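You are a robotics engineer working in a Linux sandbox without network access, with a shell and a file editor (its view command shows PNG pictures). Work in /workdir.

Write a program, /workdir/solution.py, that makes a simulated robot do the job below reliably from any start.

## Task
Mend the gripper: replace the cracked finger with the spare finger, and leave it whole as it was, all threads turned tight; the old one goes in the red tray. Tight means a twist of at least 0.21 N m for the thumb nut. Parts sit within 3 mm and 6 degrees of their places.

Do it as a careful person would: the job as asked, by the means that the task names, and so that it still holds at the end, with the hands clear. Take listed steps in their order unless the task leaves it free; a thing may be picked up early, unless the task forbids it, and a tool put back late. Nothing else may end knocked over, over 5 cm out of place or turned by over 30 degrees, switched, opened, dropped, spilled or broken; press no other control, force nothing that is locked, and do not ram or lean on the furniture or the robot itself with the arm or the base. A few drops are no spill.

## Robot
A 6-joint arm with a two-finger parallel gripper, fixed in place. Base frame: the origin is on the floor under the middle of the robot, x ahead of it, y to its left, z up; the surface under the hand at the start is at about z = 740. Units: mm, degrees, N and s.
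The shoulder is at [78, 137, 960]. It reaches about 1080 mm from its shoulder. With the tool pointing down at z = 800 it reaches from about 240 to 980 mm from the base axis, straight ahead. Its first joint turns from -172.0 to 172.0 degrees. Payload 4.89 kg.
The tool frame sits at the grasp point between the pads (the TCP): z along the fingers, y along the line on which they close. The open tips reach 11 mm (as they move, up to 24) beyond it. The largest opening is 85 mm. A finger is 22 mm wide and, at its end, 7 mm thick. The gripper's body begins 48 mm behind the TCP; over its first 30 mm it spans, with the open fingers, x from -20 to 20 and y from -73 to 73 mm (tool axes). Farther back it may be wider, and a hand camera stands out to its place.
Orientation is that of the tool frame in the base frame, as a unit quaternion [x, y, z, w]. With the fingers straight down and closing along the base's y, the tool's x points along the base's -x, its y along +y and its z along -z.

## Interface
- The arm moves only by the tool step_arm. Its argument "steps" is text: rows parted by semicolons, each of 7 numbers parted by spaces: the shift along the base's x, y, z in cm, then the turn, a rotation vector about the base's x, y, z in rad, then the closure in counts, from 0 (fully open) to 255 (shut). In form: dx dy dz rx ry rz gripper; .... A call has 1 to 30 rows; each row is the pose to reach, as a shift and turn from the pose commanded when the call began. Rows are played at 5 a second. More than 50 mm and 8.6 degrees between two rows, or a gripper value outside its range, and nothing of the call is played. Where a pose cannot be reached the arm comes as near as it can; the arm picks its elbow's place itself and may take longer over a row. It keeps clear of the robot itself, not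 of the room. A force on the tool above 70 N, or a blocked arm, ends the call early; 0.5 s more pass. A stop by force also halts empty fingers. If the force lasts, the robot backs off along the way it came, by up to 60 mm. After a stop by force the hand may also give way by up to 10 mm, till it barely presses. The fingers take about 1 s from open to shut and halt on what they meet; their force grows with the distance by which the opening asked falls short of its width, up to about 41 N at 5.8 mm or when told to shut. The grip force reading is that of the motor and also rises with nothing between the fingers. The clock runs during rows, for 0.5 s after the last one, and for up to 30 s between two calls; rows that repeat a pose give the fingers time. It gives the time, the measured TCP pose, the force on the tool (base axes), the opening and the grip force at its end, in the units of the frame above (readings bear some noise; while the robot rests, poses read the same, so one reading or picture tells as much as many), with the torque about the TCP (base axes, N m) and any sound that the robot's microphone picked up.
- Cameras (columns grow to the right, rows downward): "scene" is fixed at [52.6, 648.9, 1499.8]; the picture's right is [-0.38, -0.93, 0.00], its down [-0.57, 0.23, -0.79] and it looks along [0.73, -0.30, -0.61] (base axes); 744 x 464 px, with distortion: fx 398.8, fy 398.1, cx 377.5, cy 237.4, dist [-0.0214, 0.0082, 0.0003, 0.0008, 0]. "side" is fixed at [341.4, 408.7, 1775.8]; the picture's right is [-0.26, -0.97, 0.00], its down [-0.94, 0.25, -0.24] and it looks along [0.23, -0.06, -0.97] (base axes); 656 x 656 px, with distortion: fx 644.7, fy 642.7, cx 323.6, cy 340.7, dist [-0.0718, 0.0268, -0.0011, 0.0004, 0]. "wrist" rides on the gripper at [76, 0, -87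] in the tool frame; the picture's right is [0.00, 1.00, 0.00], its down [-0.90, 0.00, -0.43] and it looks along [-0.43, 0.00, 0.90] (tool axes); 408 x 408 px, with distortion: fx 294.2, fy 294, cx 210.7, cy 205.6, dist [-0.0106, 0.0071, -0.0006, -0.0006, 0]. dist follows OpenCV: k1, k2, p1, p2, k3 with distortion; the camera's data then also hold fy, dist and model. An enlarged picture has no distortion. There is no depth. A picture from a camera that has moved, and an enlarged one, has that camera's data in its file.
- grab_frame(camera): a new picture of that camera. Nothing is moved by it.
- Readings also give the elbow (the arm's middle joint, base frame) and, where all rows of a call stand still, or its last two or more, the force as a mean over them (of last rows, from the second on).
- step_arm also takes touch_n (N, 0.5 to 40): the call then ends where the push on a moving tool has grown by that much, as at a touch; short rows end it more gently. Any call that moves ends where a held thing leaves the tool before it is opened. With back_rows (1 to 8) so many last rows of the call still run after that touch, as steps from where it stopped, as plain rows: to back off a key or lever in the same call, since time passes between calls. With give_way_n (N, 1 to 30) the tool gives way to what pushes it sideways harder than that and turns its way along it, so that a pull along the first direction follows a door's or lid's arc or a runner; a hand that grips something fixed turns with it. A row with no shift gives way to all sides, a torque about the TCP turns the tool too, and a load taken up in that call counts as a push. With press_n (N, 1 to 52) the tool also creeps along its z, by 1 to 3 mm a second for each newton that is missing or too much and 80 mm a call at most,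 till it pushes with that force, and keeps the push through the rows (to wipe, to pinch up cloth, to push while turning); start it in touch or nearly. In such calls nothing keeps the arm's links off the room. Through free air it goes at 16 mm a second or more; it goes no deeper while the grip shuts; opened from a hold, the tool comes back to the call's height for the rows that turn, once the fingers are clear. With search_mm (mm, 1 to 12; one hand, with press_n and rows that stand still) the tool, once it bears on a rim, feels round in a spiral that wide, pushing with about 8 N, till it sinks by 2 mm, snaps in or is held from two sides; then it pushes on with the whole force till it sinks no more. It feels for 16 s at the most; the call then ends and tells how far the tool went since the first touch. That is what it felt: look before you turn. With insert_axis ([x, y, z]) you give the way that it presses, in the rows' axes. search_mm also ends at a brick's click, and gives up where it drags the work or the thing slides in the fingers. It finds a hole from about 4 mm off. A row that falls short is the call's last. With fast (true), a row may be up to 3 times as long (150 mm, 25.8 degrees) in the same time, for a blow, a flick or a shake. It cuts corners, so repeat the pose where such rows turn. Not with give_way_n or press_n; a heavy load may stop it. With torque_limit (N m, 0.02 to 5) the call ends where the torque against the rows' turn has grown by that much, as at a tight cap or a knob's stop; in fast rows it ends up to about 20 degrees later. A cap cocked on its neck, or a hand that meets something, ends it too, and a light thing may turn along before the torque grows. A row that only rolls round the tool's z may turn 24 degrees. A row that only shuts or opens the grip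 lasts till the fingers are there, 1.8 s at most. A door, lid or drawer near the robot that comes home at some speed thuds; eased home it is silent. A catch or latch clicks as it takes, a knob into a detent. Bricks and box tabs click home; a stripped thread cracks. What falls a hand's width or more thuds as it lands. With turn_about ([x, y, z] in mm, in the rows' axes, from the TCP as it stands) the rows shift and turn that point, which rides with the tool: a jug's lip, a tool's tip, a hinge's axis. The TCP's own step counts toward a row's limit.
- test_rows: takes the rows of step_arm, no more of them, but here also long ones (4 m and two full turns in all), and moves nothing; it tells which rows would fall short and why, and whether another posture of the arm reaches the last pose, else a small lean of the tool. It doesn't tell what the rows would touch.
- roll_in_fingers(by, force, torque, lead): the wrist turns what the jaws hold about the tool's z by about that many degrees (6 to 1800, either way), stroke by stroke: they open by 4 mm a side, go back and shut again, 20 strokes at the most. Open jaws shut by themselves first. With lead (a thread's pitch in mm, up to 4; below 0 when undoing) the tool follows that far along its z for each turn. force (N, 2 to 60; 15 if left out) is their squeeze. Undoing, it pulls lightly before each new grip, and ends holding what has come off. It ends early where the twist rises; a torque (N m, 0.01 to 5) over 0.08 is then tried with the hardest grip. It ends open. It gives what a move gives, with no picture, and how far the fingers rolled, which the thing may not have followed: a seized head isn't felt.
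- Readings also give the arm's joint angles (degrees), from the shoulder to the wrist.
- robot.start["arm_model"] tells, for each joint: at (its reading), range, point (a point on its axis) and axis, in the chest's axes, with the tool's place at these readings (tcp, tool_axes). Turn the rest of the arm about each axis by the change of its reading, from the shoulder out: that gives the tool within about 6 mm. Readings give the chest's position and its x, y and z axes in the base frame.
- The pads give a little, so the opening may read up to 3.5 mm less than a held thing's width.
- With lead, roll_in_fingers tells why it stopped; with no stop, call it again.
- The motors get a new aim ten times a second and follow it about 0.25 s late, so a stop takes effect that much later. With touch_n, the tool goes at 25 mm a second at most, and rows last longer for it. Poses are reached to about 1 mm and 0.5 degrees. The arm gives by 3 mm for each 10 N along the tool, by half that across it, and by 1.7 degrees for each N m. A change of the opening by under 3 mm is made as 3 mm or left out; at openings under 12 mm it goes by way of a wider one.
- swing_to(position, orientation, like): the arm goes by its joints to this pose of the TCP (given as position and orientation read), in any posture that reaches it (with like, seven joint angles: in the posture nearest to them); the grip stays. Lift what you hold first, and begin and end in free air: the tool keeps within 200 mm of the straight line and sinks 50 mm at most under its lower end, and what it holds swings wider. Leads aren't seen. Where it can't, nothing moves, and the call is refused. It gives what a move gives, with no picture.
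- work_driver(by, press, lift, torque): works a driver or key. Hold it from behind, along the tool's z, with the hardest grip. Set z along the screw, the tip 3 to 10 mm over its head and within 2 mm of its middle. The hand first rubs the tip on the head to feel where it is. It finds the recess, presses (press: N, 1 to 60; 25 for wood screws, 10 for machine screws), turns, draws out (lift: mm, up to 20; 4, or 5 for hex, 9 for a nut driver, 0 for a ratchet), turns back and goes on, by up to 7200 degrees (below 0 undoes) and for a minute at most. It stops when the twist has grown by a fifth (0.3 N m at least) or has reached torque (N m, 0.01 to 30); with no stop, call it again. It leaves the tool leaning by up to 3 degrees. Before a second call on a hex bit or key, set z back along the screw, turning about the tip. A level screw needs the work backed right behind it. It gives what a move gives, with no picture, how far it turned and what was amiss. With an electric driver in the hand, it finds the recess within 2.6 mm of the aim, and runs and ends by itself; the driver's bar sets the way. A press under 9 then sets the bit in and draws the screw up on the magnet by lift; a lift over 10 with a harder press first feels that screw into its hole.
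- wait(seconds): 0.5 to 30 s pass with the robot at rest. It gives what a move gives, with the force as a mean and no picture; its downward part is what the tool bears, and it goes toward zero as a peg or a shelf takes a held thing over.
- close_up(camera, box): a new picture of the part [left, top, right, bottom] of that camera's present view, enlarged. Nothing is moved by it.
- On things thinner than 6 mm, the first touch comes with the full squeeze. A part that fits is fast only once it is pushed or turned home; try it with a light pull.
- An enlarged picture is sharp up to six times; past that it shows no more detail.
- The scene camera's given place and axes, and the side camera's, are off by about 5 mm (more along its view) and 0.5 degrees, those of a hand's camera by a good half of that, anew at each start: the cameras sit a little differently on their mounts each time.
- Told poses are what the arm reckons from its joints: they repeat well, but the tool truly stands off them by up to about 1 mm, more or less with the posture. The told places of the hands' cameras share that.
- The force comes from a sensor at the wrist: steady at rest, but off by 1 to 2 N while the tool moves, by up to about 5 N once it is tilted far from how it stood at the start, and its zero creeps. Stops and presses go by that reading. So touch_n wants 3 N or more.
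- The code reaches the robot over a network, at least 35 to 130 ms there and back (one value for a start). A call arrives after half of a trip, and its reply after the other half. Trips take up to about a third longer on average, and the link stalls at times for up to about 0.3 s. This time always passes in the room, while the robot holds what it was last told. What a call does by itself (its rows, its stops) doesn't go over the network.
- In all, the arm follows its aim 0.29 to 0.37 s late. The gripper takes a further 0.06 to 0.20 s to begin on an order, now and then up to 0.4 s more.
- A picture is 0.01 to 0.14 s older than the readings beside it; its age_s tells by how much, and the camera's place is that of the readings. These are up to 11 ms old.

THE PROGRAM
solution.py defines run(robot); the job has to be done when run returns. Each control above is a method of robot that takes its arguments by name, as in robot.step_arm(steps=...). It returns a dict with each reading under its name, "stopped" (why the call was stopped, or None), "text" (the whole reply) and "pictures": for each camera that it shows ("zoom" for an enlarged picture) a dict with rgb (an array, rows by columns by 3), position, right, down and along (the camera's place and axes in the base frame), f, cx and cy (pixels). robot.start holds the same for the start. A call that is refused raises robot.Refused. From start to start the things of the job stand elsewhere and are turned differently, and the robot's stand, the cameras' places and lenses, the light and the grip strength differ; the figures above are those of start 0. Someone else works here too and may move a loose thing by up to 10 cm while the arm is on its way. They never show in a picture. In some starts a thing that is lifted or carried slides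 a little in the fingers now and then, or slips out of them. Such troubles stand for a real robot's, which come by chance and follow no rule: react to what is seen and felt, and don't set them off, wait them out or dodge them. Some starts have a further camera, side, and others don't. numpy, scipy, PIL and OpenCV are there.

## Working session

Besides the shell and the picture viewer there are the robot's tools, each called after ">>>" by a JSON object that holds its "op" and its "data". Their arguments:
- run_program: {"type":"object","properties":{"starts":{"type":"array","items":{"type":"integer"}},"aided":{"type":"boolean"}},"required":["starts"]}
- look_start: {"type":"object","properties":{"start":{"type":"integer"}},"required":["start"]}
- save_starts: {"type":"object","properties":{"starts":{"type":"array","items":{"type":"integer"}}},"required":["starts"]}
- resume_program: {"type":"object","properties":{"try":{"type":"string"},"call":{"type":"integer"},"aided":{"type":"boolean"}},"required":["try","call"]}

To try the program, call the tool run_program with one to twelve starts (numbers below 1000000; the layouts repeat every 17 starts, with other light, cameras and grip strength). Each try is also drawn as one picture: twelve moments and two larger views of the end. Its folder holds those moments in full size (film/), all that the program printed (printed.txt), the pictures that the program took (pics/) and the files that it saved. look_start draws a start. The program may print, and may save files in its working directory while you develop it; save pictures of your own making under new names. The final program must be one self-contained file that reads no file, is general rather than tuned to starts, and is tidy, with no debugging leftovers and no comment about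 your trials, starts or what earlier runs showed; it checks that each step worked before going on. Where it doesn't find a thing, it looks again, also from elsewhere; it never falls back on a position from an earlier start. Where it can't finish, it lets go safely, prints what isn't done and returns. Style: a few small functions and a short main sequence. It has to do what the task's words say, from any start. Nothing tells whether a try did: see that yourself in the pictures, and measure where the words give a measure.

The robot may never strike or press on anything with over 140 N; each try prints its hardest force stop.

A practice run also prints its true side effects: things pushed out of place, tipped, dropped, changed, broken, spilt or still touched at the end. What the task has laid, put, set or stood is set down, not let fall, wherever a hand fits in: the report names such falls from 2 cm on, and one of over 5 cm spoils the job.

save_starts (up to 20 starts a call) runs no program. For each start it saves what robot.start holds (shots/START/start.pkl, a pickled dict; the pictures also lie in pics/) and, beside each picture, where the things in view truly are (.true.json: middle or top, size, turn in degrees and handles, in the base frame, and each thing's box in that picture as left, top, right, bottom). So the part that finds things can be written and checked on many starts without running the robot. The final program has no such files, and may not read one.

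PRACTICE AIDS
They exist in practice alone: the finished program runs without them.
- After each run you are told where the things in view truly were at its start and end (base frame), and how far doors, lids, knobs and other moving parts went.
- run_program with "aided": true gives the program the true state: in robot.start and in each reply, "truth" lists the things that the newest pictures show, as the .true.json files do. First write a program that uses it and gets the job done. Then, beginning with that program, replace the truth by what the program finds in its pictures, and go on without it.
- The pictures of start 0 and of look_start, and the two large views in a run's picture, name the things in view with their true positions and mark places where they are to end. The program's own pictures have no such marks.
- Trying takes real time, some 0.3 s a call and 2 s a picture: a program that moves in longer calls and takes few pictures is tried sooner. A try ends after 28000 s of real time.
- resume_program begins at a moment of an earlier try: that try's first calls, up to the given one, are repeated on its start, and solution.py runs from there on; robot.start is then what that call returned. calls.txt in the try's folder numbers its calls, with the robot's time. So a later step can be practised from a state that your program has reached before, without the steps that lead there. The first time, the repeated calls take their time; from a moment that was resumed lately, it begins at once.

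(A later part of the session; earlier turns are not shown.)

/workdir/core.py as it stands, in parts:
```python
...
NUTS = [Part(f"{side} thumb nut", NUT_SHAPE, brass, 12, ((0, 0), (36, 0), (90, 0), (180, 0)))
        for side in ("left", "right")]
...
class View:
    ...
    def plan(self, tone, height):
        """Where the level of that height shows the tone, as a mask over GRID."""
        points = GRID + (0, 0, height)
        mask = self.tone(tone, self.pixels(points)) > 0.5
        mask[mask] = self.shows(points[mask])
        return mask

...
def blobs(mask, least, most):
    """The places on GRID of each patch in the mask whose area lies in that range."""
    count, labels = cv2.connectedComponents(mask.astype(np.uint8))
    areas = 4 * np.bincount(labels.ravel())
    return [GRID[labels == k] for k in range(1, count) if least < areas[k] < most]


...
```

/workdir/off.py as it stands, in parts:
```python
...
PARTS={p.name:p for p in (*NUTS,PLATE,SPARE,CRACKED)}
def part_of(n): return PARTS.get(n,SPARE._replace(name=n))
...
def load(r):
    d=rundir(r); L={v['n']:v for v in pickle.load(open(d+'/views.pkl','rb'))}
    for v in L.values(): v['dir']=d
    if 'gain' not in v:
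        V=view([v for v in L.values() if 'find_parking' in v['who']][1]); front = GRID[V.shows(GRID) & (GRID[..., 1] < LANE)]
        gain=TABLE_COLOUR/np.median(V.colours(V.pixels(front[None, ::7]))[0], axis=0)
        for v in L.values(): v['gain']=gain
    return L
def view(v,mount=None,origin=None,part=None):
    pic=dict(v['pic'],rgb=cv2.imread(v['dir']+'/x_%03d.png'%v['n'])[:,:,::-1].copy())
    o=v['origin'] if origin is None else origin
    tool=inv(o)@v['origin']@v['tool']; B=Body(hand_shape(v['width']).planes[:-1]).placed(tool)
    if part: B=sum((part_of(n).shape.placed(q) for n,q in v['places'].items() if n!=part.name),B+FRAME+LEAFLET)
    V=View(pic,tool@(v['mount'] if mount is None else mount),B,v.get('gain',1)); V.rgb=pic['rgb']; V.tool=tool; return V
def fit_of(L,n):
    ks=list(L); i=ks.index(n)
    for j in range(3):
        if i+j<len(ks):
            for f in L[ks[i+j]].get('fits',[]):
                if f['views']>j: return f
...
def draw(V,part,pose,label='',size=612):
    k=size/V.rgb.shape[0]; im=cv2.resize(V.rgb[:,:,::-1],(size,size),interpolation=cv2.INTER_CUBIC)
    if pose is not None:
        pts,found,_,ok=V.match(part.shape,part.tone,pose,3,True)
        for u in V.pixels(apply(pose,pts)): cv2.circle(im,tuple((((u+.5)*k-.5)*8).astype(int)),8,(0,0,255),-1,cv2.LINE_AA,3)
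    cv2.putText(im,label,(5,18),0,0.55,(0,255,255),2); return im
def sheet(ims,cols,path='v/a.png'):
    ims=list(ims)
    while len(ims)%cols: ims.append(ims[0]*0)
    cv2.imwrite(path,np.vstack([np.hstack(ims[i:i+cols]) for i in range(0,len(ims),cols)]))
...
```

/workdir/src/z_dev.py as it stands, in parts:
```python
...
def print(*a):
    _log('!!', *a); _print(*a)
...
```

View /workdir/v/a.png

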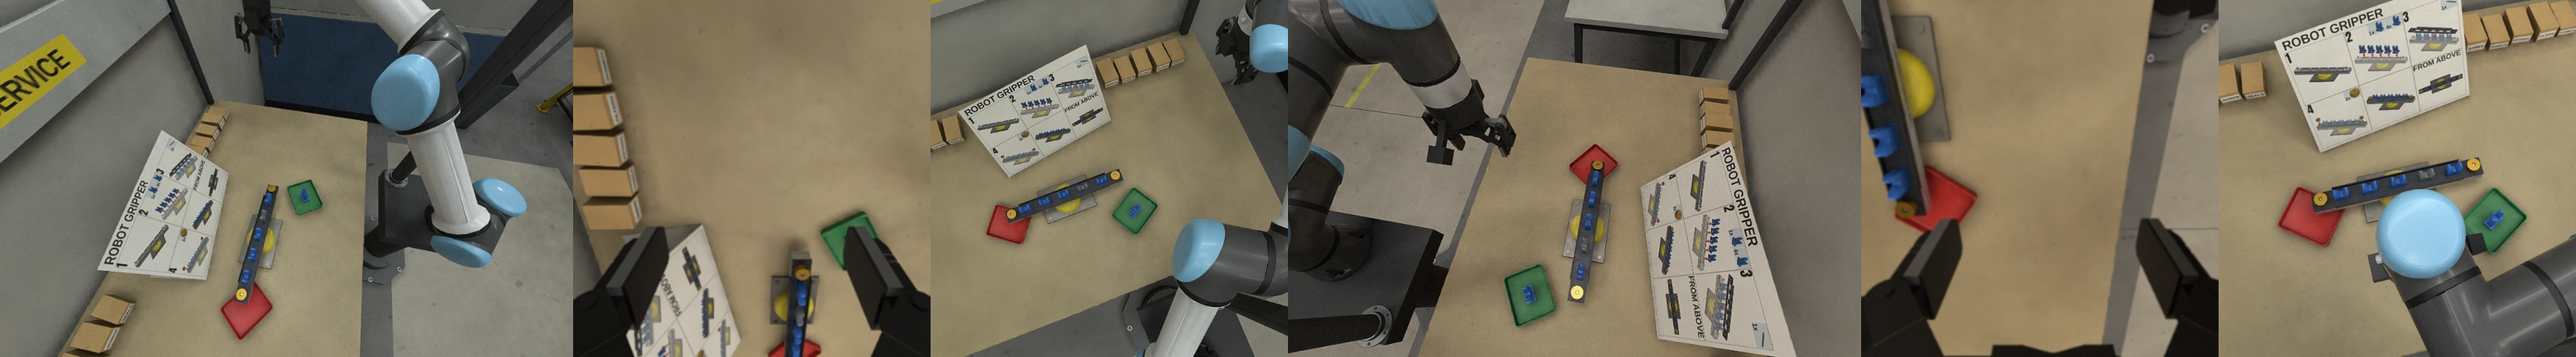

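```bash
cd /workdir && cp solution.py sol_drop.py && cat > solution.py <<'E'
import numpy as np
from scipy.spatial.transform import Rotation as R
def run(robot):
    p=np.array(robot.start['position'])
    def test(*pts):
        rows='; '.join('%.2f %.2f %.2f 0 0 %.3f 0'%(*((np.array(q[:3])-p)/10),np.radians(q[3])) for q in pts)
        try: r=robot.test_rows(steps=rows)
        except robot.Refused as e: return 'REF '+str(e)[:200]
        return r
    r=test((250,-590,1090,0)); print({k:v for k,v in r.items() if k!='pictures'} if isinstance(r,dict) else r)
    for pts in ([(-256,-732,1090,0),(250,-590,1090,0)],[(-256,-732,1040,0),(250,-590,1040,0)],[(-200,-520,1090,0),(250,-590,1090,0)],[(-170,-430,1090,0),(50,-450,1090,0),(250,-590,1090,0)]):
        r=test(*pts); print(pts, r['text'][:300] if isinstance(r,dict) else r)
    q=(R.from_euler('z',-90,degrees=True)*R.from_quat([0,1,0,0])).as_quat()
    for yaw in (-90,0):
        q=(R.from_euler('z',yaw,degrees=True)*R.from_quat([0,1,0,0])).as_quat()
        try:
            r=robot.swing_to(position=[250,-590,1090],orientation=list(q),like=robot.start['joint angles']); print(r['text'][:600]); break
        except robot.Refused as e: print('REF',e)
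E
python - <<'E'
import pickle,glob,numpy as np
for f in sorted(glob.glob('/workdir/shots/*/start.pkl')):
    s=pickle.load(open(f,'rb')); n=int(f.split('/')[-2]); c=np.round(s['pictures']['scene']['position'])
    if abs(s['joint angles'][3]-100)>20 or abs(abs(c[1])-650)>15 or abs(s['joint angles'][0])>70: print(n,n%17,s['position'],s['joint angles'],c,list(s['pictures']))
E
```

```text
1005 2 [442.0, -87.3, 1073.2] [-32.9, -16.4, 0.0, 114.1, 97.7, 90.0, -32.8] [ 222.  498. 1340.] ['scene', 'wrist', 'side']
12 12 [555.3, -76.5, 1095.8] [-24.3, -0.8, 0.0, 97.7, 96.9, 90.0, -24.3] [ 223.  500. 1500.] ['scene', 'wrist', 'side']
13 13 [-256.5, -732.3, 1133.1] [-123.0, 48.3, 0.0, 21.9, 70.3, 90.0, -123.0] [ 398. -500. 1499.] ['scene', 'wrist', 'side']
14 14 [268.3, 468.9, 1028.4] [50.9, 2.7, 0.0, 104.2, 107.0, 90.0, 51.0] [ 400.  500. 1498.] ['scene', 'wrist', 'side']
15 15 [310.3, 346.0, 1079.0] [35.9, -11.2, 0.0, 109.4, 98.3, 90.1, 35.8] [  50. -498. 1499.] ['scene', 'wrist', 'side']
16 16 [417.2, 253.4, 1078.3] [17.5, -9.6, 0.0, 108.2, 98.7, 90.0, 17.5] [  53.  500. 1340.] ['scene', 'wrist', 'side']
17 0 [586.8, -112.3, 1035.8] [-26.4, 5.9, 0.0, 99.6, 105.6, 90.0, -26.4] [  52.  499. 1500.] ['scene', 'wrist', 'side']
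18 1 [371.0, 323.2, 1068.2] [28.7, -7.7, 0.0, 108.1, 100.3, 89.9, 28.7] [ 221. -497. 1340.] ['scene', 'wrist', 'side']
21 4 [550.4, 103.7, 1062.2] [-3.6, 0.0, 0.0, 101.9, 101.9, 90.0, -3.6] [ 222.  499. 1499.] ['scene', 'wrist', 'side']
25 8 [566.9, -43.9, 1028.4] [-20.2, 2.2, 0.0, 104.8, 106.9, 90.0, -20.2] [  52.  497. 1340.] ['scene', 'wrist', 'side']
27 10 [558.4, -47.0, 1112.9] [-20.9, -1.2, 0.0, 95.6, 94.4, 90.0, -20.9] [ 401.  498. 1339.] ['scene', 'wrist', 'side']
28 11 [576.9, -44.7, 1123.1] [-19.9, 1.3, 0.0, 91.6, 93.0, 90.1, -19.9] [ 402.  499. 1339.] ['scene', 'wrist', 'side']
30 13 [289.1, -419.1, 1076.2] [-77.6, -3.8, 0.0, 103.4, 99.6, 90.0, -77.7] [  52. -650. 1499.] ['scene', 'wrist', 'side']
31 14 [236.7, 392.9, 1040.6] [47.7, -9.6, 0.0, 113.9, 104.4, 90.0, 47.6] [ 400.  499. 1339.] ['scene', 'wrist', 'side']
32 15 [544.6, -132.8, 1123.2] [-30.8, -1.0, 0.0, 93.9, 93.0, 90.0, -30.7] [  51.  498. 1499.] ['scene', 'wrist', 'side']
4 4 [116.0, 460.4, 1064.4] [66.3, -5.5, 0.0, 106.7, 101.3, 90.0, 66.3] [ 400.  499. 1499.] ['scene', 'wrist', 'side']
5 5 [557.1, -60.6, 1117.0] [-22.5, -1.2, 0.0, 94.9, 93.8, 90.0, -22.4] [ 220. -497. 1340.] ['scene', 'wrist', 'side']
5000 2 [586.9, -167.0, 1079.9] [-31.6, 6.6, 0.0, 92.2, 98.7, 90.0, -31.6] [ 222.  500. 1499.] ['scene', 'wrist', 'side']
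5002 4 [238.0, 446.4, 1045.7] [52.1, -2.5, 0.0, 106.8, 104.4, 90.0, 52.0] [ 400.  500. 1498.] ['scene', 'wrist', 'side']
5003 5 [525.0, 197.1, 1097.5] [7.6, -0.3, 0.0, 96.9, 96.6, 90.0, 7.7] [  52.  497. 1341.] ['scene', 'wrist', 'side']
5004 6 [118.9, 613.8, 1039.1] [72.0, 16.4, 0.0, 86.4, 102.7, 90.1, 72.0] [ 221.  649. 1339.] ['scene', 'wrist', 'side']
5005 7 [554.2, -53.7, 1025.8] [-21.8, 0.6, 0.0, 106.8, 107.4, 90.0, -21.8] [ 222.  500. 1500.] ['scene', 'wrist', 'side']
5006 8 [265.2, -413.5, 1056.9] [-80.4, -5.5, 0.0, 108.0, 102.4, 90.0, -80.4] [ 222.  648. 1341.] ['scene', 'wrist', 'side']
5009 11 [356.8, 279.8, 1070.2] [24.2, -13.9, 0.0, 112.8, 99.0, 90.0, 24.1] [  52. -497. 1341.] ['scene', 'wrist', 'side']
5010 12 [616.0, 140.9, 1048.9] [0.7, 10.3, 0.0, 92.6, 102.8, 90.0, 0.9] [  50. -497. 1340.] ['scene', 'wrist', 'side']
5012 14 [364.5, 478.1, 1062.7] [43.8, 8.9, 0.0, 92.1, 101.1, 90.0, 43.7] [  52. -498. 1500.] ['scene', 'wrist', 'side']
5014 16 [392.5, 502.3, 1057.6] [43.6, 13.9, 0.0, 86.8, 100.7, 90.0, 43.6] [  52.  500. 1339.] ['scene', 'wrist', 'side']
9 9 [560.0, -23.3, 1039.0] [-18.2, 0.5, 0.0, 104.9, 105.5, 90.0, -18.2] [ 223.  499. 1340.] ['scene', 'wrist', 'side']
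900001 4 [407.0, 372.3, 1051.3] [31.8, 1.3, 0.0, 102.2, 103.5, 90.0, 31.8] [ 401.  500. 1499.] ['scene', 'wrist', 'side']
```

>>> {"op": "run_program", "data": {"starts": [13], "aided": true}}

```text
start 13: the program ran to its end; ended at 4 s after 6 calls; force stops 0; side effects: none; picture: runs/018_start13/film.png
truly, at the start (base frame, mm): blue finger middle [380.0, -640.0, 820.0], turned 180.0 degrees; blue finger middle [315.0, -640.0, 820.0], turned 180.0 degrees; blue finger middle [250.0, -640.0, 820.0], turned 180.0 degrees; spare finger middle [48.0, -515.0, 772.0], turned -149.0 degrees; blue finger middle [120.0, -640.0, 820.0], turned 180.0 degrees; keeper plate middle [250.0, -640.0, 809.0], turned 180.0 degrees; thumb nut middle [428.0, -640.0, 815.0], turned -180.0 degrees; thumb nut middle [72.0, -640.0, 815.0], turned -180.0 degrees; cracked finger middle [185.0, -640.0, 820.0], turned 180.0 degrees; red tray top [464.0, -625.0, 744.0], turned 144.0 degrees
truly, at the end (base frame, mm): blue finger middle [380.0, -640.0, 820.0], turned 180.0 degrees; blue finger middle [315.0, -640.0, 820.0], turned 180.0 degrees; blue finger middle [250.0, -640.0, 820.0], turned 180.0 degrees; spare finger middle [48.0, -515.0, 772.0], turned -149.0 degrees; blue finger middle [120.0, -640.0, 820.0], turned 180.0 degrees; keeper plate middle [250.0, -640.0, 809.0], turned 180.0 degrees; thumb nut middle [428.0, -640.0, 815.0], turned -180.0 degrees; thumb nut middle [72.0, -640.0, 815.0], turned -180.0 degrees; cracked finger middle [185.0, -640.0, 820.0], turned 180.0 degrees; red tray top [464.0, -625.0, 744.0], turned 144.0 degrees; green tray middle [48.0, -515.0, 750.0], turned -149.0 degrees; red tray middle [464.0, -625.0, 750.0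], turned 144.0 degrees; leaflet middle [225.0, -916.0, 873.0], turned -170.0 degrees
 56.0], 'yaw': 180.0, 'tilt': 0, 'foot_top_z': [792.0, 848.0]}, {'name': 'blue finger', 'centre': [315.0, -640.0, 820.0], 'size': [42.0, 26.0, 56.0], 'yaw': 180.0, 'tilt': 0, 'foot_top_z': [792.0, 848.0]}, {'name': 'blue finger', 'centre': [250.0, -640.0, 820.0], 'size': [42.0, 26.0, 56.0], 'yaw': 180.0, 'tilt': 0, 'foot_top_z': [792.0, 848.0]}, {'name': 'spare finger', 'centre': [48.0, -515.0, 772.0], 'size': [42.0, 26.0, 56.0], 'yaw': -149.0, 'tilt': 0, 'foot_top_z': [744.0, 800.0]}, {'name': 'blue finger', 'centre': [120.0, -640.0, 820.0], 'size': [42.0, 26.0, 56.0], 'yaw': 180.0, 'tilt': 0, 'foot_top_z': [792.0, 848.0]}, {'name': 'keeper plate', 'centre': [250.0, -640.0, 809.0], 'size': [400.0, 48.0, 14.0], 'yaw': 180.0, 'tilt': 0, 'foot_top_z': [802.0, 816.0]}, {'name': 'thumb nut', 'centre': [428.0, -640.0, 815.0], 'size': [30.0, 30.0, 18.0], 'yaw': -180.0, 'tilt': 0, 'foot_top_z': [806.0, 824.0]}, {'name': 'thumb nut', 'centre': [72.0, -640.0, 815.0], 'size': [30.0, 30.0, 18.0], 'yaw': -180.0, 'tilt': 0, 'foot_top_z': [806.0, 824.0]}, {'name': 'cracked finger', 'centre': [185.0, -640.0, 820.0], 'size': [42.0, 26.0, 56.0], 'yaw': 180.0, 'tilt': 0, 'foot_top_z': [792.0, 848.0]}, {'name': 'red tray', 'top': [464.0, -625.0, 744.0], 'size': [120.0, 100.0], 'yaw': 144.0}]}
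[(-256, -732, 1090, 0), (250, -590, 1090, 0)] would fall short: row 1, 2 (row 1: the arm would meet the robot's body; short by 32.0 mm and 0.0 degrees; another posture of the arm reaches the last pose)
[(-256, -732, 1040, 0), (250, -590, 1040, 0)] would fall short: row 1, 2 (row 1: the arm would meet the robot's body; short by 83.0 mm and 0.0 degrees; another posture of the arm reaches the last pose)
[(-200, -520, 1090, 0), (250, -590, 1090, 0)] would fall short: row 1, 2 (row 1: the arm would meet the robot's body; short by 221.0 mm and 0.0 degrees; another posture of the arm reaches the last pose)
[(-170, -430, 1090, 0), (50, -450, 1090, 0), (250, -590, 1090, 0)] would fall short: row 1, 2, 3 (row 1: the arm would meet the robot's body; short by 314.0 mm and 0.0 degrees; another posture of the arm reaches the last pose)
time_s: 4.0
position: [249.6, -589.5, 1090.0]
orientation: [0.708, 0.707, 0.001, 0.0]
ft_force: [-0.1, -0.7, 0.5]
moment: [0.09, -0.02, 0.01]
gripper_width: 85.3
grasp_force: 0.1
joint angles: [-84.7, 15.6, 0.0, 79.9, 95.5, 89.9, 5.4]
elbow: [77.9, -113.0, 1368.9]
chest position: [-0.1, 0.1, 960.2]
chest axes: [[1.0, 0.0001, 0.0], [-0.0001, 1.0, 0.0], [0.0, 0.0, 1.0]]
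```

```bash
cd /workdir && cat > lg.sh <<'E'
#!/bin/sh
# short story of a run
grep -E '^(##|!!|    fit|>> (turn_up|grasp|lower)|<< (lower|grasp))|STOP stopped.*(left|force above)|short|grasp/move r2  .*g[0-9][0-9]' runs/$1/log.txt | sed -E 's/ real [0-9]+//; s/\([0-9.]+s\) //; s/truth centre/T/; s/(left|right) thumb //g; s/keeper |spare |cracked //g; s/ F\[.*\] M\[[^]]*\]//; s/([0-9]\.[0-9])[0-9]+/\1/g; s/agree //; s/  +/ /g' | cut -c1-${2:-170}
E
chmod +x lg.sh; ./lg.sh 017_start11 | sed -n 5,50p; grep -c short runs/01[457]*/log.txt | grep -v ':0'
```

```text
## DROP nut [-178.0 -14.0 109.0 | yaw -124.0 zx -0.0 zy -0.0]
!! Setback: the nut did not get to its place.
 fit nut [-309.4 -67.4 14.5 | yaw -101.7 zx -78.7 zy 11.2] tilt 90 [0.7 0.7 0.5] T [-319.3 -65.5 14. ] yaw 79 tilt 90 z [-6. 33.]
>> turn_up ['nut', '[-309.4 -67.4 14.5 | yaw -101.7 zx -78.7 zy 11.2]', '[-321.2 -65.0 14.5 | yaw 168.7 zx 0.0 zy 0.0]']
>> grasp ['nut', '[-309.4 -67.4 14.5 | yaw -101.7 zx -78.7 zy 11.2]', '[-321.2 -65.0 26.1 | yaw -11.2 zx -0.0 zy -0.0]', '']
81 t231 turn_up/grasp/move r2 [-322.0 -65.4 26.1 | yaw 168.4 zx 0.2 zy 0.0] w27.5 g37 
<< grasp [12.0 -0.0 11.6 | yaw -89.4 zx 89.9 zy -0.0]
>> lower ['[12.0 -150.0 14.7 | yaw -90.5 zx -89.9 zy 0.0]', '']
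<< lower -0.2
 fit nut [12.4 -150.1 14.5 | yaw 102.8 zx -89.6 zy 0.0] tilt 90 [0.8 0.9 0.5] T [ 2.7 -149.2 14. ] yaw 90 tilt 90 z [-6. 33.]
>> turn_up ['nut', '[12.4 -150.1 14.5 | yaw 102.8 zx -89.6 zy 0.0]', '[0.4 -150.1 14.5 | yaw 179.9 zx 0.0 zy 0.0]']
>> grasp ['nut', '[12.4 -150.1 14.5 | yaw 102.8 zx -89.6 zy 0.0]', '[0.4 -150.1 26.0 | yaw -0.0 zx -0.0 zy 0.0]', '']
101 t279 turn_up/grasp/move r2 [0.2 -150.2 26.4 | yaw -179.9 zx 0.0 zy -0.3] w27.5 g37 
<< grasp [12.0 0.0 11.4 | yaw 77.1 zx 89.6 zy -0.0]
>> lower ['[12.0 -150.0 14.8 | yaw 102.8 zx -89.6 zy -0.0]', '']
<< lower 0.3
 fit nut [11.7 -150.0 14.2 | yaw -93.5 zx -89.7 zy 0.0] tilt 90 [0.8 0.8 0.3 ] T [ 2.7 -149.2 14. ] yaw 90 tilt 90 z [-6. 33.]
>> turn_up ['nut', '[11.7 -150.0 14.2 | yaw -93.5 zx -89.7 zy 0.0]', '[-0.3 -150.0 14.1 | yaw 179.9 zx 0.0 zy 0.0]']
>> grasp ['nut', '[11.7 -150.0 14.2 | yaw -93.5 zx -89.7 zy 0.0]', '[-0.3 -150.0 25.7 | yaw -0.0 zx 0.0 zy -0.0]', '']
121 t319 turn_up/grasp/move r2 [0.1 -149.8 25.6 | yaw 179.8 zx -0.0 zy 0.0] w27.5 g37 
<< grasp [12.0 0.0 11.5 | yaw -86.5 zx 89.8 zy -0.0]
>> lower ['[12.0 -150.0 14.8 | yaw -93.4 zx -89.8 zy 0.0]', '']
<< lower -0.9
 fit nut [12.3 -149.8 14.6 | yaw 105.6 zx -89.5 zy 0.2] tilt 90 [0.7 0.9 0.6] T [ 2.7 -149.2 14. ] yaw 90 tilt 90 z [-6. 33.]
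>> turn_up ['nut', '[12.3 -149.8 14.6 | yaw 105.6 zx -89.5 zy 0.2]', '[0.3 -149.7 14.5 | yaw 179.7 zx 0.0 zy 0.0]']
>> grasp ['nut', '[12.3 -149.8 14.6 | yaw 105.6 zx -89.5 zy 0.2]', '[0.3 -149.7 26.1 | yaw -0.2 zx 0.0 zy -0.0]', '']
141 t359 turn_up/grasp/move r2 [0.7 -149.7 26.3 | yaw 179.7 zx -0.3 zy -0.1] w27.5 g37 
<< grasp [12.0 0.0 11.4 | yaw 74.1 zx 89.6 zy -0.0]
>> lower ['[12.0 -150.0 14.8 | yaw 105.8 zx -89.6 zy 0.0]', '']
<< lower -0.0
 fit nut [11.5 -150.2 13.9 | yaw -95.6 zx -89.7 zy -0.0] tilt 90 [0.8 0.8 0.6 ] T [ 1.7 -149.2 14. ] yaw 90 tilt 90 z [-6. 33.]
>> turn_up ['nut', '[11.5 -150.2 13.9 | yaw -95.6 zx -89.7 zy -0.0]', '[-0.4 -150.2 13.8 | yaw -179.9 zx 0.0 zy 0.0]']
>> grasp ['nut', '[11.5 -150.2 13.9 | yaw -95.6 zx -89.7 zy -0.0]', '[-0.4 -150.2 25.4 | yaw 0.0 zx -0.0 zy -0.0]', '']
161 t399 turn_up/grasp/move r2 [-0.7 -150.0 25.7 | yaw -179.7 zx -0.4 zy -0.2] w27.5 g37 
<< grasp [12.0 -0.0 11.5 | yaw -84.3 zx 89.7 zy -0.0]
>> lower ['[12.0 -150.0 14.8 | yaw -95.6 zx -89.7 zy -0.0]', '']
<< lower -0.3
 fit nut [12.1 -150.3 14.2 | yaw 92.7 zx -89.7 zy -0.2] tilt 90 [0.8 0.7 0.7] T [ 2.7 -149.2 14. ] yaw 90 tilt 90 z [-6. 33.]
>> turn_up ['nut', '[12.1 -150.3 14.2 | yaw 92.7 zx -89.7 zy -0.2]', '[0.1 -150.4 14.2 | yaw -179.7 zx 0.0 zy 0.0]']
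>> grasp ['nut', '[12.1 -150.3 14.2 | yaw 92.7 zx -89.7 zy -0.2]', '[0.1 -150.4 25.7 | yaw 0.2 zx 0.0 zy 0.0]', '']
181 t438 turn_up/grasp/move r2 [-0.0 -149.8 26.0 | yaw 179.9 zx 0.1 zy 0.0] w27.5 g38 
<< grasp [12.0 0.0 11.5 | yaw 87.4 zx 89.9 zy -0.0]
>> lower ['[12.0 -150.0 14.8 | yaw 92.5 zx -89.9 zy -0.0]', '']
<< lower -0.2
 fit nut [12.2 -150.1 14.1 | yaw -105.6 zx -89.5 zy 0.1] tilt 90 [0.8 0.8 0.7] T [ 2.7 -149.2 14. ] yaw 90 tilt 90 z [-6. 33.]
>> turn_up ['nut', '[12.2 -150.1 14.1 | yaw -105.6 zx -89.5 zy 0.1]', '[0.2 -150.1 14.0 | yaw 179.8 zx 0.0 zy 0.0]']
runs/014_start3/log.txt:2
runs/017_start13/log.txt:17
runs/017_start15/log.txt:4
```

```bash
cd /workdir && for r in 017_start3 017_start4; do echo == $r; ./lg.sh $r 150 | sed -n 5,24p; done; echo == 16;  ./lg.sh 017_start16 150 | tail -12 | head -8
```

```text
== 017_start3
## DROP nut [-178.0 -42.0 91.0 | yaw -124.0 zx -0.0 zy -0.0]
!! Setback: the nut did not get to its place.
 fit nut [-238.4 -78.0 18.6 | yaw 176.5 zx -3.1 zy 86.8] tilt 90 [0.6 0.7 0.7] T [-238.8 -68.8 18. ] yaw 3 tilt 90 z [-2. 37.]
>> turn_up ['nut', '[-238.4 -78.0 18.6 | yaw 176.5 zx -3.1 zy 86.8]', '[-239.0 -66.0 18.6 | yaw 93.1 zx 0.0 zy 0.0]']
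>> grasp ['nut', '[-238.4 -78.0 18.6 | yaw 176.5 zx -3.1 zy 86.8]', '[-239.0 -66.0 30.2 | yaw -86.8 zx 0.0 zy 0.0]', '']
!! Setback: the nut could not be gripped.
 fit nut None tilt -1 [0.0 0.1 0.2] T [-238.8 -68.8 18. ] yaw 3 tilt 90 z [-2. 37.]
 fit nut None tilt -1 [0.0 0.0 0.0] T [-238.8 -68.8 18. ] yaw 3 tilt 90 z [-2. 37.]
 fit nut None tilt -1 [0.0 0. 0.0] T [-238.8 -68.8 18. ] yaw 3 tilt 90 z [-2. 37.]
 fit nut None tilt -1 [0.0 0.0 0.2] T [-238.8 -68.8 18. ] yaw 3 tilt 90 z [-2. 37.]
 fit nut None tilt -1 [0.0 0.1 0.1] T [-238.8 -68.8 18. ] yaw 3 tilt 90 z [-2. 37.]
 fit nut None tilt -1 [0.1 0.1 0.1] T [178.1 0.0 75. ] yaw -0 tilt 0 z [66. 84.]
 fit nut None tilt -1 [0.1 0.0 0.0] T [-238.8 -68.8 18. ] yaw 3 tilt 90 z [-2. 37.]
 fit nut None tilt -1 [0.0 0.0 0.0] T [178.1 0.0 75. ] yaw -0 tilt 0 z [66. 84.]
 fit nut None tilt -1 [0.0 0.0 0.0] T [178.1 0.0 75. ] yaw -0 tilt 0 z [66. 84.]
!! Stopped: the nut was not found. Not done: take off the nut, take off the nut, take off the plate, discard the finger, put on the finger, put on the
!! calls 157 sim 414.9
== 017_start4
## DROP nut [-178.0 -42.0 91.0 | yaw -124.0 zx 0.0 zy -0.0]
!! Setback: the nut did not get to its place.
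 fit nut None tilt -1 [0.1 0.0 0.1] T [-150.1 -58.8 18. ] yaw -27 tilt 90 z [-2. 37.]
 fit nut None tilt -1 [0.0 0.0 0.0] T [-150.1 -58.8 18. ] yaw -27 tilt 90 z [-2. 37.]
 fit nut None tilt -1 [0.2 0.1 0.1] T [-150.1 -58.8 18. ] yaw -27 tilt 90 z [-2. 37.]
 fit nut None tilt -1 [0.0 0.0 0.1] T [-150.1 -58.8 18. ] yaw -27 tilt 90 z [-2. 37.]
 fit nut None tilt -1 [0.0 0.0 0.0] T [-150.1 -58.8 18. ] yaw -27 tilt 90 z [-2. 37.]
 fit nut None tilt -1 [0.1 0.2 0.1] T [-150.1 -58.8 18. ] yaw -27 tilt 90 z [-2. 37.]
 fit nut [-146.0 -50.6 17.8 | yaw -32.3 zx -26.8 zy -63.1] tilt 90 [0.6 0.7 0.7] T [-150.1 -58.8 18. ] yaw -27 tilt 90 z [-2. 37.]
>> turn_up ['nut', '[-146.0 -50.6 17.8 | yaw -32.3 zx -26.8 zy -63.1]', '[-151.4 -61.3 17.7 | yaw 63.1 zx 0.0 zy 0.0]']
>> grasp ['nut', '[-146.0 -50.6 17.8 | yaw -32.3 zx -26.8 zy -63.1]', '[-151.4 -61.3 29.3 | yaw -116.8 zx -0.0 zy -0.0]', '']
!! Setback: the nut could not be gripped.
 fit nut None tilt -1 [0.1 0.0 0.2] T [-150.1 -58.8 18. ] yaw -27 tilt 90 z [-2. 37.]
 fit nut None tilt -1 [0.0 0.0 0.0] T [-150.1 -58.8 18. ] yaw -27 tilt 90 z [-2. 37.]
 fit nut None tilt -1 [0.0 0.0 0.0] T [-150.1 -58.8 18. ] yaw -27 tilt 90 z [-2. 37.]
 fit nut None tilt -1 [0.1 0.1 0.1] T [-150.1 -58.8 18. ] yaw -27 tilt 90 z [-2. 37.]
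 fit nut None tilt -1 [0.0 0.0 0.0] T [-150.1 -58.8 18. ] yaw -27 tilt 90 z [-2. 37.]
 fit nut None tilt -1 [0.0 0.0 0.0] T [-150.1 -58.8 18. ] yaw -27 tilt 90 z [-2. 37.]
 fit nut [-146.1 -50.5 17.7 | yaw 158.0 zx -26.7 zy -63.2] tilt 90 [0.6 0.8 0.7] T [-150.1 -58.8 18. ] yaw -27 tilt 90 z [-2. 37.]
>> turn_up ['nut', '[-146.1 -50.5 17.7 | yaw 158.0 zx -26.7 zy -63.2]', '[-151.5 -61.3 17.6 | yaw -116.7 zx 0.0 zy 0.0]']
== 16
 fit nut None tilt -1 [0.0 0.0 0.0] T [-111.0 -120.1 9. ] yaw 113 tilt 0 z [ 0. 18.]
 fit nut None tilt -1 [0.0 0. 0.1] T [-111.0 -120.1 9. ] yaw 113 tilt 0 z [ 0. 18.]
 fit nut None tilt -1 [0.1 0.1 0.1 ] T [ 264.9 -127.8 18. ] yaw 32 tilt 90 z [-2. 37.]
 fit nut None tilt -1 [0.0 0.0 0. ] T [-111.0 -120.1 9. ] yaw 113 tilt 0 z [ 0. 18.]
 fit nut None tilt -1 [0.0 0.1 0.0] T [-111.0 -120.1 9. ] yaw 113 tilt 0 z [ 0. 18.]
 fit nut None tilt -1 [0.1 0.0 0.1] T [-111.0 -120.1 9. ] yaw 113 tilt 0 z [ 0. 18.]
 fit nut None tilt -1 [0.1 0.0 0.1] T [ 264.9 -127.8 18. ] yaw 32 tilt 90 z [-2. 37.]
 fit nut None tilt -1 [0.1 0.1 0.0] T [ 264.9 -127.8 18. ] yaw 32 tilt 90 z [-2. 37.]
```

```bash
cd /workdir && cat > e8.py <<'E'
from off import *
# usage: e8.py size cols run:first:count ...   views after the given call, with the fit drawn
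size,cols=int(sys.argv[1]),int(sys.argv[2]); ims=[]
for a in sys.argv[3:]:
    r,s,spec=a.split(':'); L=load(r+':'+s)
    for one in spec.split(','):
        first,count=map(int,(one+'+1').split('+')[:2])
        for n in [k for k in L if k>=first][:count]:
            v=L[n]; f=fit_of(L,n); V=view(v,part=f and part_of(f['part']))
            ims.append(draw(V,f and PARTS[f['part']],f and f['pose'],'%s:%d%s'%(s,n,' FAIL' if f and f['pose'] is None else ''),size))
sheet(ims,cols)
E
for s in 3 4 16; do grep -A4 '^>> search \[.[lr]' runs/017_start$s/log.txt | grep grab_frame | cut -d' ' -f1 | tr '\n' ' '; echo; done
```

```text
69 84 
69 131 192 253 
69 89 138 
```

```bash
cd /workdir && python e8.py 340 6 17:3:69+5,92+1 17:4:69+3,120+3 17:16:138+6 && python - <<'E'
from off import *
for r,n in (('17:3',69),('17:3',84),('17:4',69),('17:4',131),('17:16',138)):
    L=load(r); part=NUTS[r=='17:16']; V=view(L[n],part=part)
    print(r,n,[(len(p)*4,p.mean(0)[:2].round()) for p in blobs(V.plan(brass,0),40,40000)])
E
```

```text
17:3 69 [(584, array([-236.,  -68.]))]
17:3 84 [(620, array([-232.,  -68.]))]
17:4 69 [(736, array([-142.,  -59.]))]
17:4 131 [(676, array([-144.,  -58.]))]
17:16 138 [(472, array([ 263., -135.])), (60, array([-102., -121.]))]
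```

View /workdir/v/a.png

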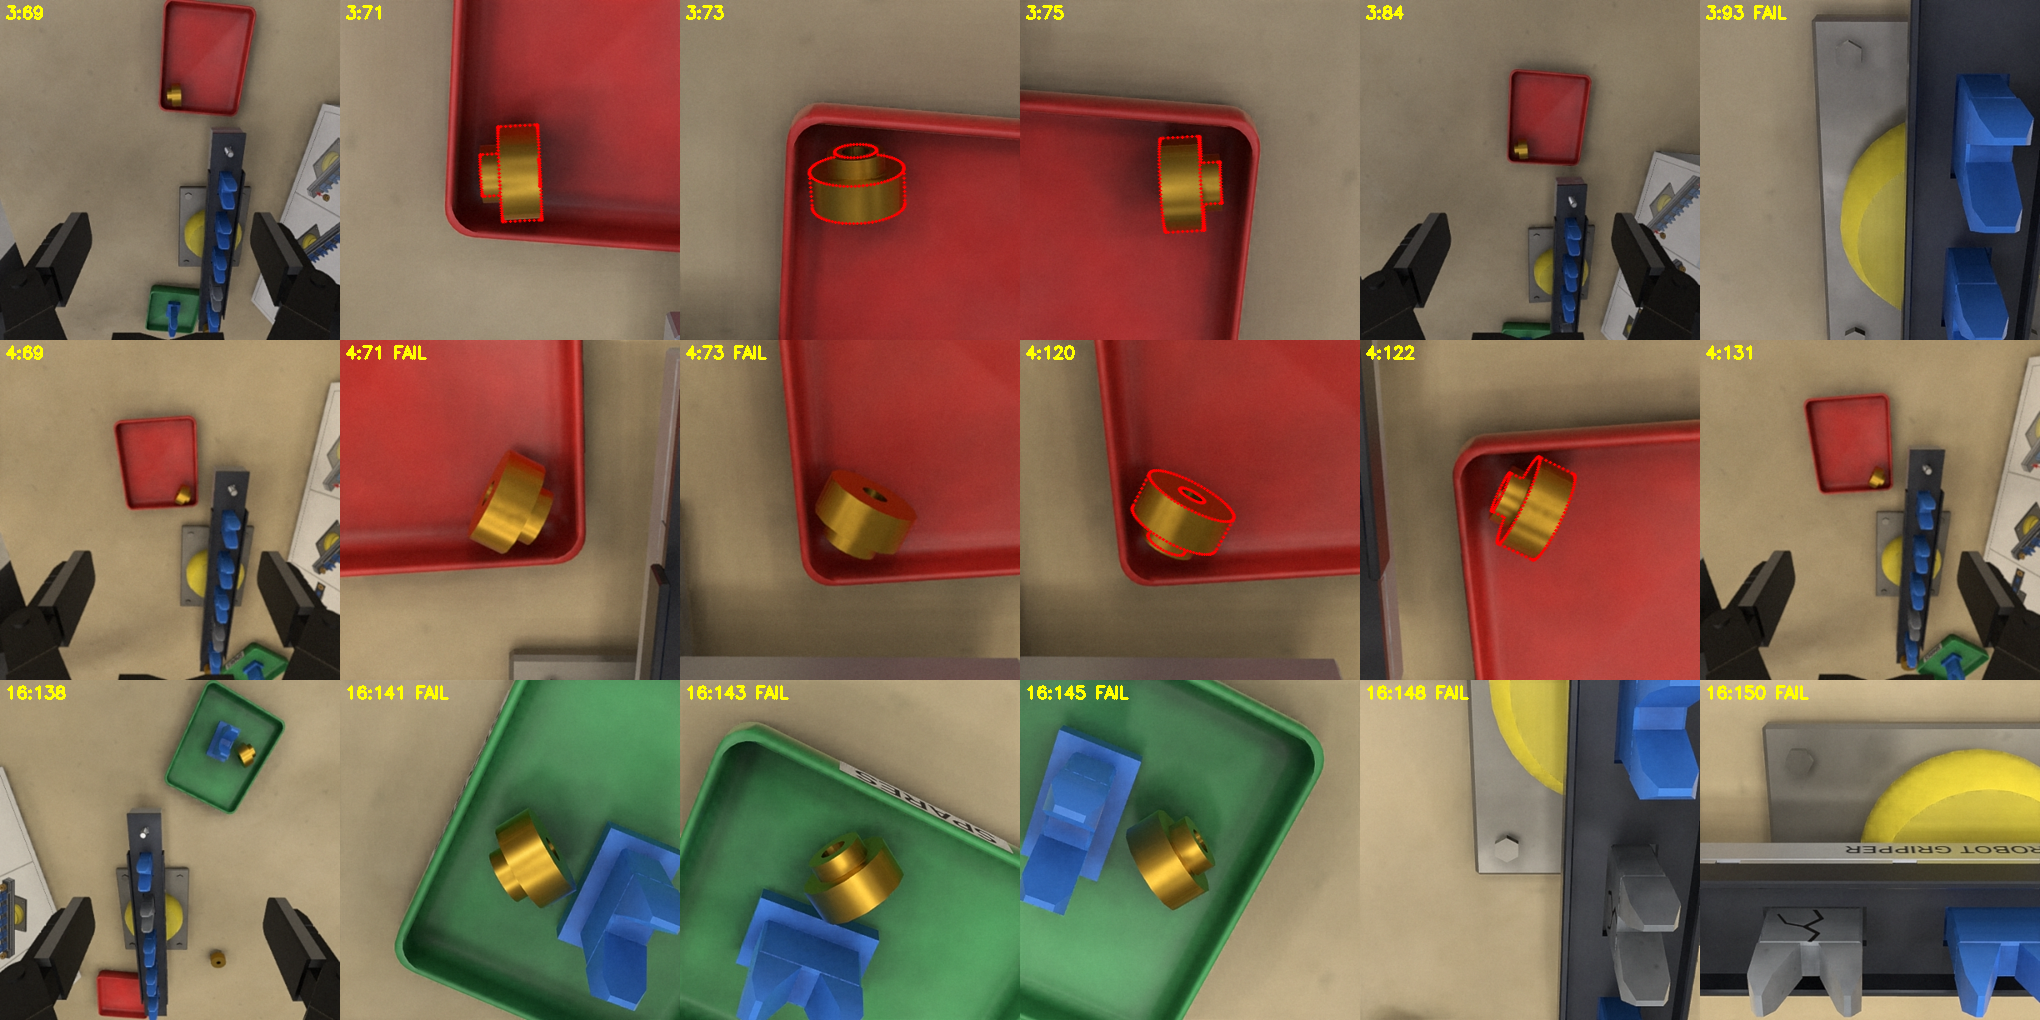

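```bash
cd /workdir && ./lg.sh 017_start1 150 | grep -v 'None.*T .*z \[66' | awk '/DROP nut \[1/{p=1} p' | grep -v 'fit nut None' | head -40; echo == 15; ./lg.sh 017_start15 150 | awk '/DROP plate/{p=1} p' | head -14;  grep -B2 -A1 'left the tool' runs/014_start1/log.txt | cut -c1-120
```

```text
## DROP nut [178.0 -0.0 109.0 | yaw 56.0 zx -0.0 zy -0.0]
!! Setback: the nut did not get to its place.
 fit nut [-172.4 -173.7 14.1 | yaw 38.1 zx -39.2 zy 50.7] tilt 90 [0.8 0.7 0.7] T [-177.8 -167.1 14. ] yaw -141 tilt 90 z [-6. 33.]
>> turn_up ['nut', '[-172.4 -173.7 14.1 | yaw 38.1 zx -39.2 zy 50.7]', '[-180.0 -164.5 14.1 | yaw -50.7 zx 0.0 zy 0.0]']
>> grasp ['nut', '[-172.4 -173.7 14.1 | yaw 38.1 zx -39.2 zy 50.7]', '[-180.0 -164.5 25.7 | yaw 129.2 zx 0.0 zy 0.0]', '']
225 t645 turn_up/grasp/move r2 [-180.5 -164.3 26.0 | yaw -50.7 zx -0.0 zy 0.1] w27.5 g44 
<< grasp [-12.0 0.0 11.5 | yaw -88.8 zx -89.9 zy 0.0]
>> lower ['[12.0 -150.0 14.7 | yaw 88.8 zx -89.9 zy 0.0]', '']
<< lower 20.0
 fit nut [0.2 -150.1 20.6 | yaw 43.2 zx -57.4 zy 32.4] tilt 88 [0.7 0.8 0.7] T [ -6.8 -145.1 21. ] yaw 53 tilt 88 z [ 1. 40.]
>> turn_up ['nut', '[0.2 -150.1 20.6 | yaw 43.2 zx -57.4 zy 32.4]', '[-9.9 -143.7 20.9 | yaw -32.4 zx 0.0 zy 0.0]']
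>> grasp ['nut', '[0.2 -150.1 20.6 | yaw 43.2 zx -57.4 zy 32.4]', '[-9.9 -143.7 32.4 | yaw 147.5 zx 0.0 zy 0.0]', '']
245 t690 turn_up/grasp/move r2 [-9.1 -143.0 32.2 | yaw -32.1 zx -0.1 zy -0.0] w27.5 g43 
<< grasp [-11.9 0.0 11.8 | yaw -75.7 zx -88.2 zy 0.0]
>> lower ['[11.9 -150.0 14.5 | yaw 75.7 zx -88.2 zy -0.0]', '']
<< lower 18.8
 fit nut [-19.6 -143.6 1.6 | yaw 3.1 zx -0.1 zy -3.2] tilt 3 [0.9 0.9 0.9 ] T [ -19.8 -145.1 16. ] yaw 125 tilt 177 z [ 6. 26.]
>> grasp ['nut', '[-19.6 -143.6 1.6 | yaw 3.1 zx -0.1 zy -3.2]', '[-19.6 -144.9 28.9 | yaw -176.8 zx 0.1 zy 3.2]', '']
!! Setback: the nut could not be gripped.
 fit nut [-20.3 -143.5 1.0 | yaw 6.7 zx -0.1 zy -3.2] tilt 3 [0.8 0.9 0.9] T [ -20.8 -145.1 16. ] yaw 124 tilt 177 z [ 6. 26.]
>> grasp ['nut', '[-20.3 -143.5 1.0 | yaw -53.2 zx -0.1 zy -3.2]', '[-20.3 -144.8 28.1 | yaw 126.8 zx 0.1 zy 3.2]', '']
280 t761 fetch/grasp/move r2 [-20.0 -144.5 30.5 | yaw -53.4 zx -0.1 zy -3.3] w30.0 g43 
<< grasp [-0.1 -0.1 27.1 | yaw -0.0 zx 0.0 zy -0.0]
>> lower ['[110.0 -120.0 0.0 | yaw 0.0 zx 0.0 zy 0.0]', '']
<< lower -3.5
>> grasp ['plate', '[0.0 0.0 62.0 | yaw 0.0 zx 0.0 zy 0.0]', '[0.0 0.0 86.2 | yaw 180.0 zx 0.0 zy 0.0]', '']
291 t784 fetch/grasp/move r2 [-0.2 0.4 85.7 | yaw 0.3 zx 0.0 zy -0.1] w48.1 g42 
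<< grasp [-0.0 0.0 24.2 | yaw -0.0 zx -0.0 zy 0.0]
## DROP plate [-0.0 -15.2 121.0 | yaw 0.0 zx 0.0 zy -0.0]
!! Setback: the plate did not get to its place.
 fit plate None tilt -1 [0.1 0.1 0.1] T [ -8.8 -85.1 34. ] yaw -2 tilt 177 z [25. 42.]
 fit plate None tilt -1 [0.1 0.1 0.2 ] T [ -8.8 -85.1 34. ] yaw -2 tilt 177 z [25. 42.]
 fit plate None tilt -1 [0.0 0.2 0.1] T [ -8.8 -85.1 34. ] yaw -2 tilt 177 z [25. 42.]
 fit plate None tilt -1 [0.1 0.1 0.1] T [ -8.8 -85.1 34. ] yaw -2 tilt 177 z [25. 42.]
 fit plate None tilt -1 [0.1 0.0 0.1] T [ -8.8 -85.1 34. ] yaw -2 tilt 177 z [25. 42.]
 fit plate None tilt -1 [0.1 0.1 0.0] T [ -8.8 -85.1 34. ] yaw -2 tilt 177 z [25. 42.]
 fit plate None tilt -1 [0.0 0.0 0.0] T [ -8.8 -85.1 34. ] yaw -2 tilt 177 z [25. 42.]
 fit plate None tilt -1 [0.1 0.1 0.2] T [ -8.8 -85.1 34. ] yaw -2 tilt 177 z [25. 42.]
!! Stopped: the plate was not found. Not done: take off the plate, discard the finger, put on the finger, put on the plate, screw on the nut, screw on
!! calls 362 sim 941.0
== 15
## DROP plate [0.0 0.0 121.0 | yaw 180.0 zx -0.0 zy 0.0]
!! Setback: the plate did not get to its place.
 fit plate [-0.0 0.3 61.3 | yaw -179.7 zx 0.0 zy 0.0] tilt 0 [0.8 0.8 0.8] 
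>> grasp ['plate', '[-0.0 0.3 61.3 | yaw -179.7 zx 0.0 zy 0.0]', '[-0.0 0.3 85.4 | yaw 0.2 zx -0.0 zy -0.0]', '']
159 t467 fetch/grasp/move r2 [0.0 -0.1 85.2 | yaw -179.6 zx -0.3 zy 0.3] w48.0 g43 
<< grasp [0.0 -0.0 24.0 | yaw -0.0 zx -0.0 zy -0.0]
160 t472 set_down/carry/move r26 [0.4 -69.9 114.7 | yaw -179.6 zx -0.1 zy 0.3] w37.2 g0 STOP stopped in row 11: the held thing left the tool; the comm
!! Setback: the plate did not get to its place.
 fit plate None tilt -1 [0.1 0.3 0.0] T [ 8.0 -118.3 17. ] yaw -3 tilt 167 z [ 0. 35.]
 fit plate None tilt -1 [0.4 0.2 0.4] T [ 8.0 -118.3 17. ] yaw -3 tilt 167 z [ 0. 35.]
 fit plate None tilt -1 [0.1 0.1 0.0] T [ 8.0 -118.3 17. ] yaw -3 tilt 167 z [ 0. 35.]
 fit plate None tilt -1 [0.0 0.0 0.0] T [ 8.0 -118.3 17. ] yaw -3 tilt 167 z [ 0. 35.]
 fit plate None tilt -1 [0.2 0.0 0.2] T [ 8.0 -118.3 17. ] yaw -3 tilt 167 z [ 0. 35.]
 fit plate None tilt -1 [0.1 0.3 0.2] T [ 8.0 -118.3 17. ] yaw -3 tilt 167 z [ 0. 35.]
170 t500 fetch/grasp/move r2  [0.04 -260.00 25.40 | yaw -0.65 zx -0.16 zy 0.00] F[-0.9, 0.4, -0.4] M[-0.06, -0.15, 0.05]
<< grasp [-0.00 0.00 24.21 | yaw 0.00 zx -0.00 zy -0.00]
171 t504 insert/carry/move r24  [-0.66 -178.00 55.60 | yaw -0.65 zx -0.16 zy 0.16] F[-1.3, -0.2, 0.1] M[0.02, -0.18, 0.0
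!! Setback: the keeper plate did not get to its place.
```

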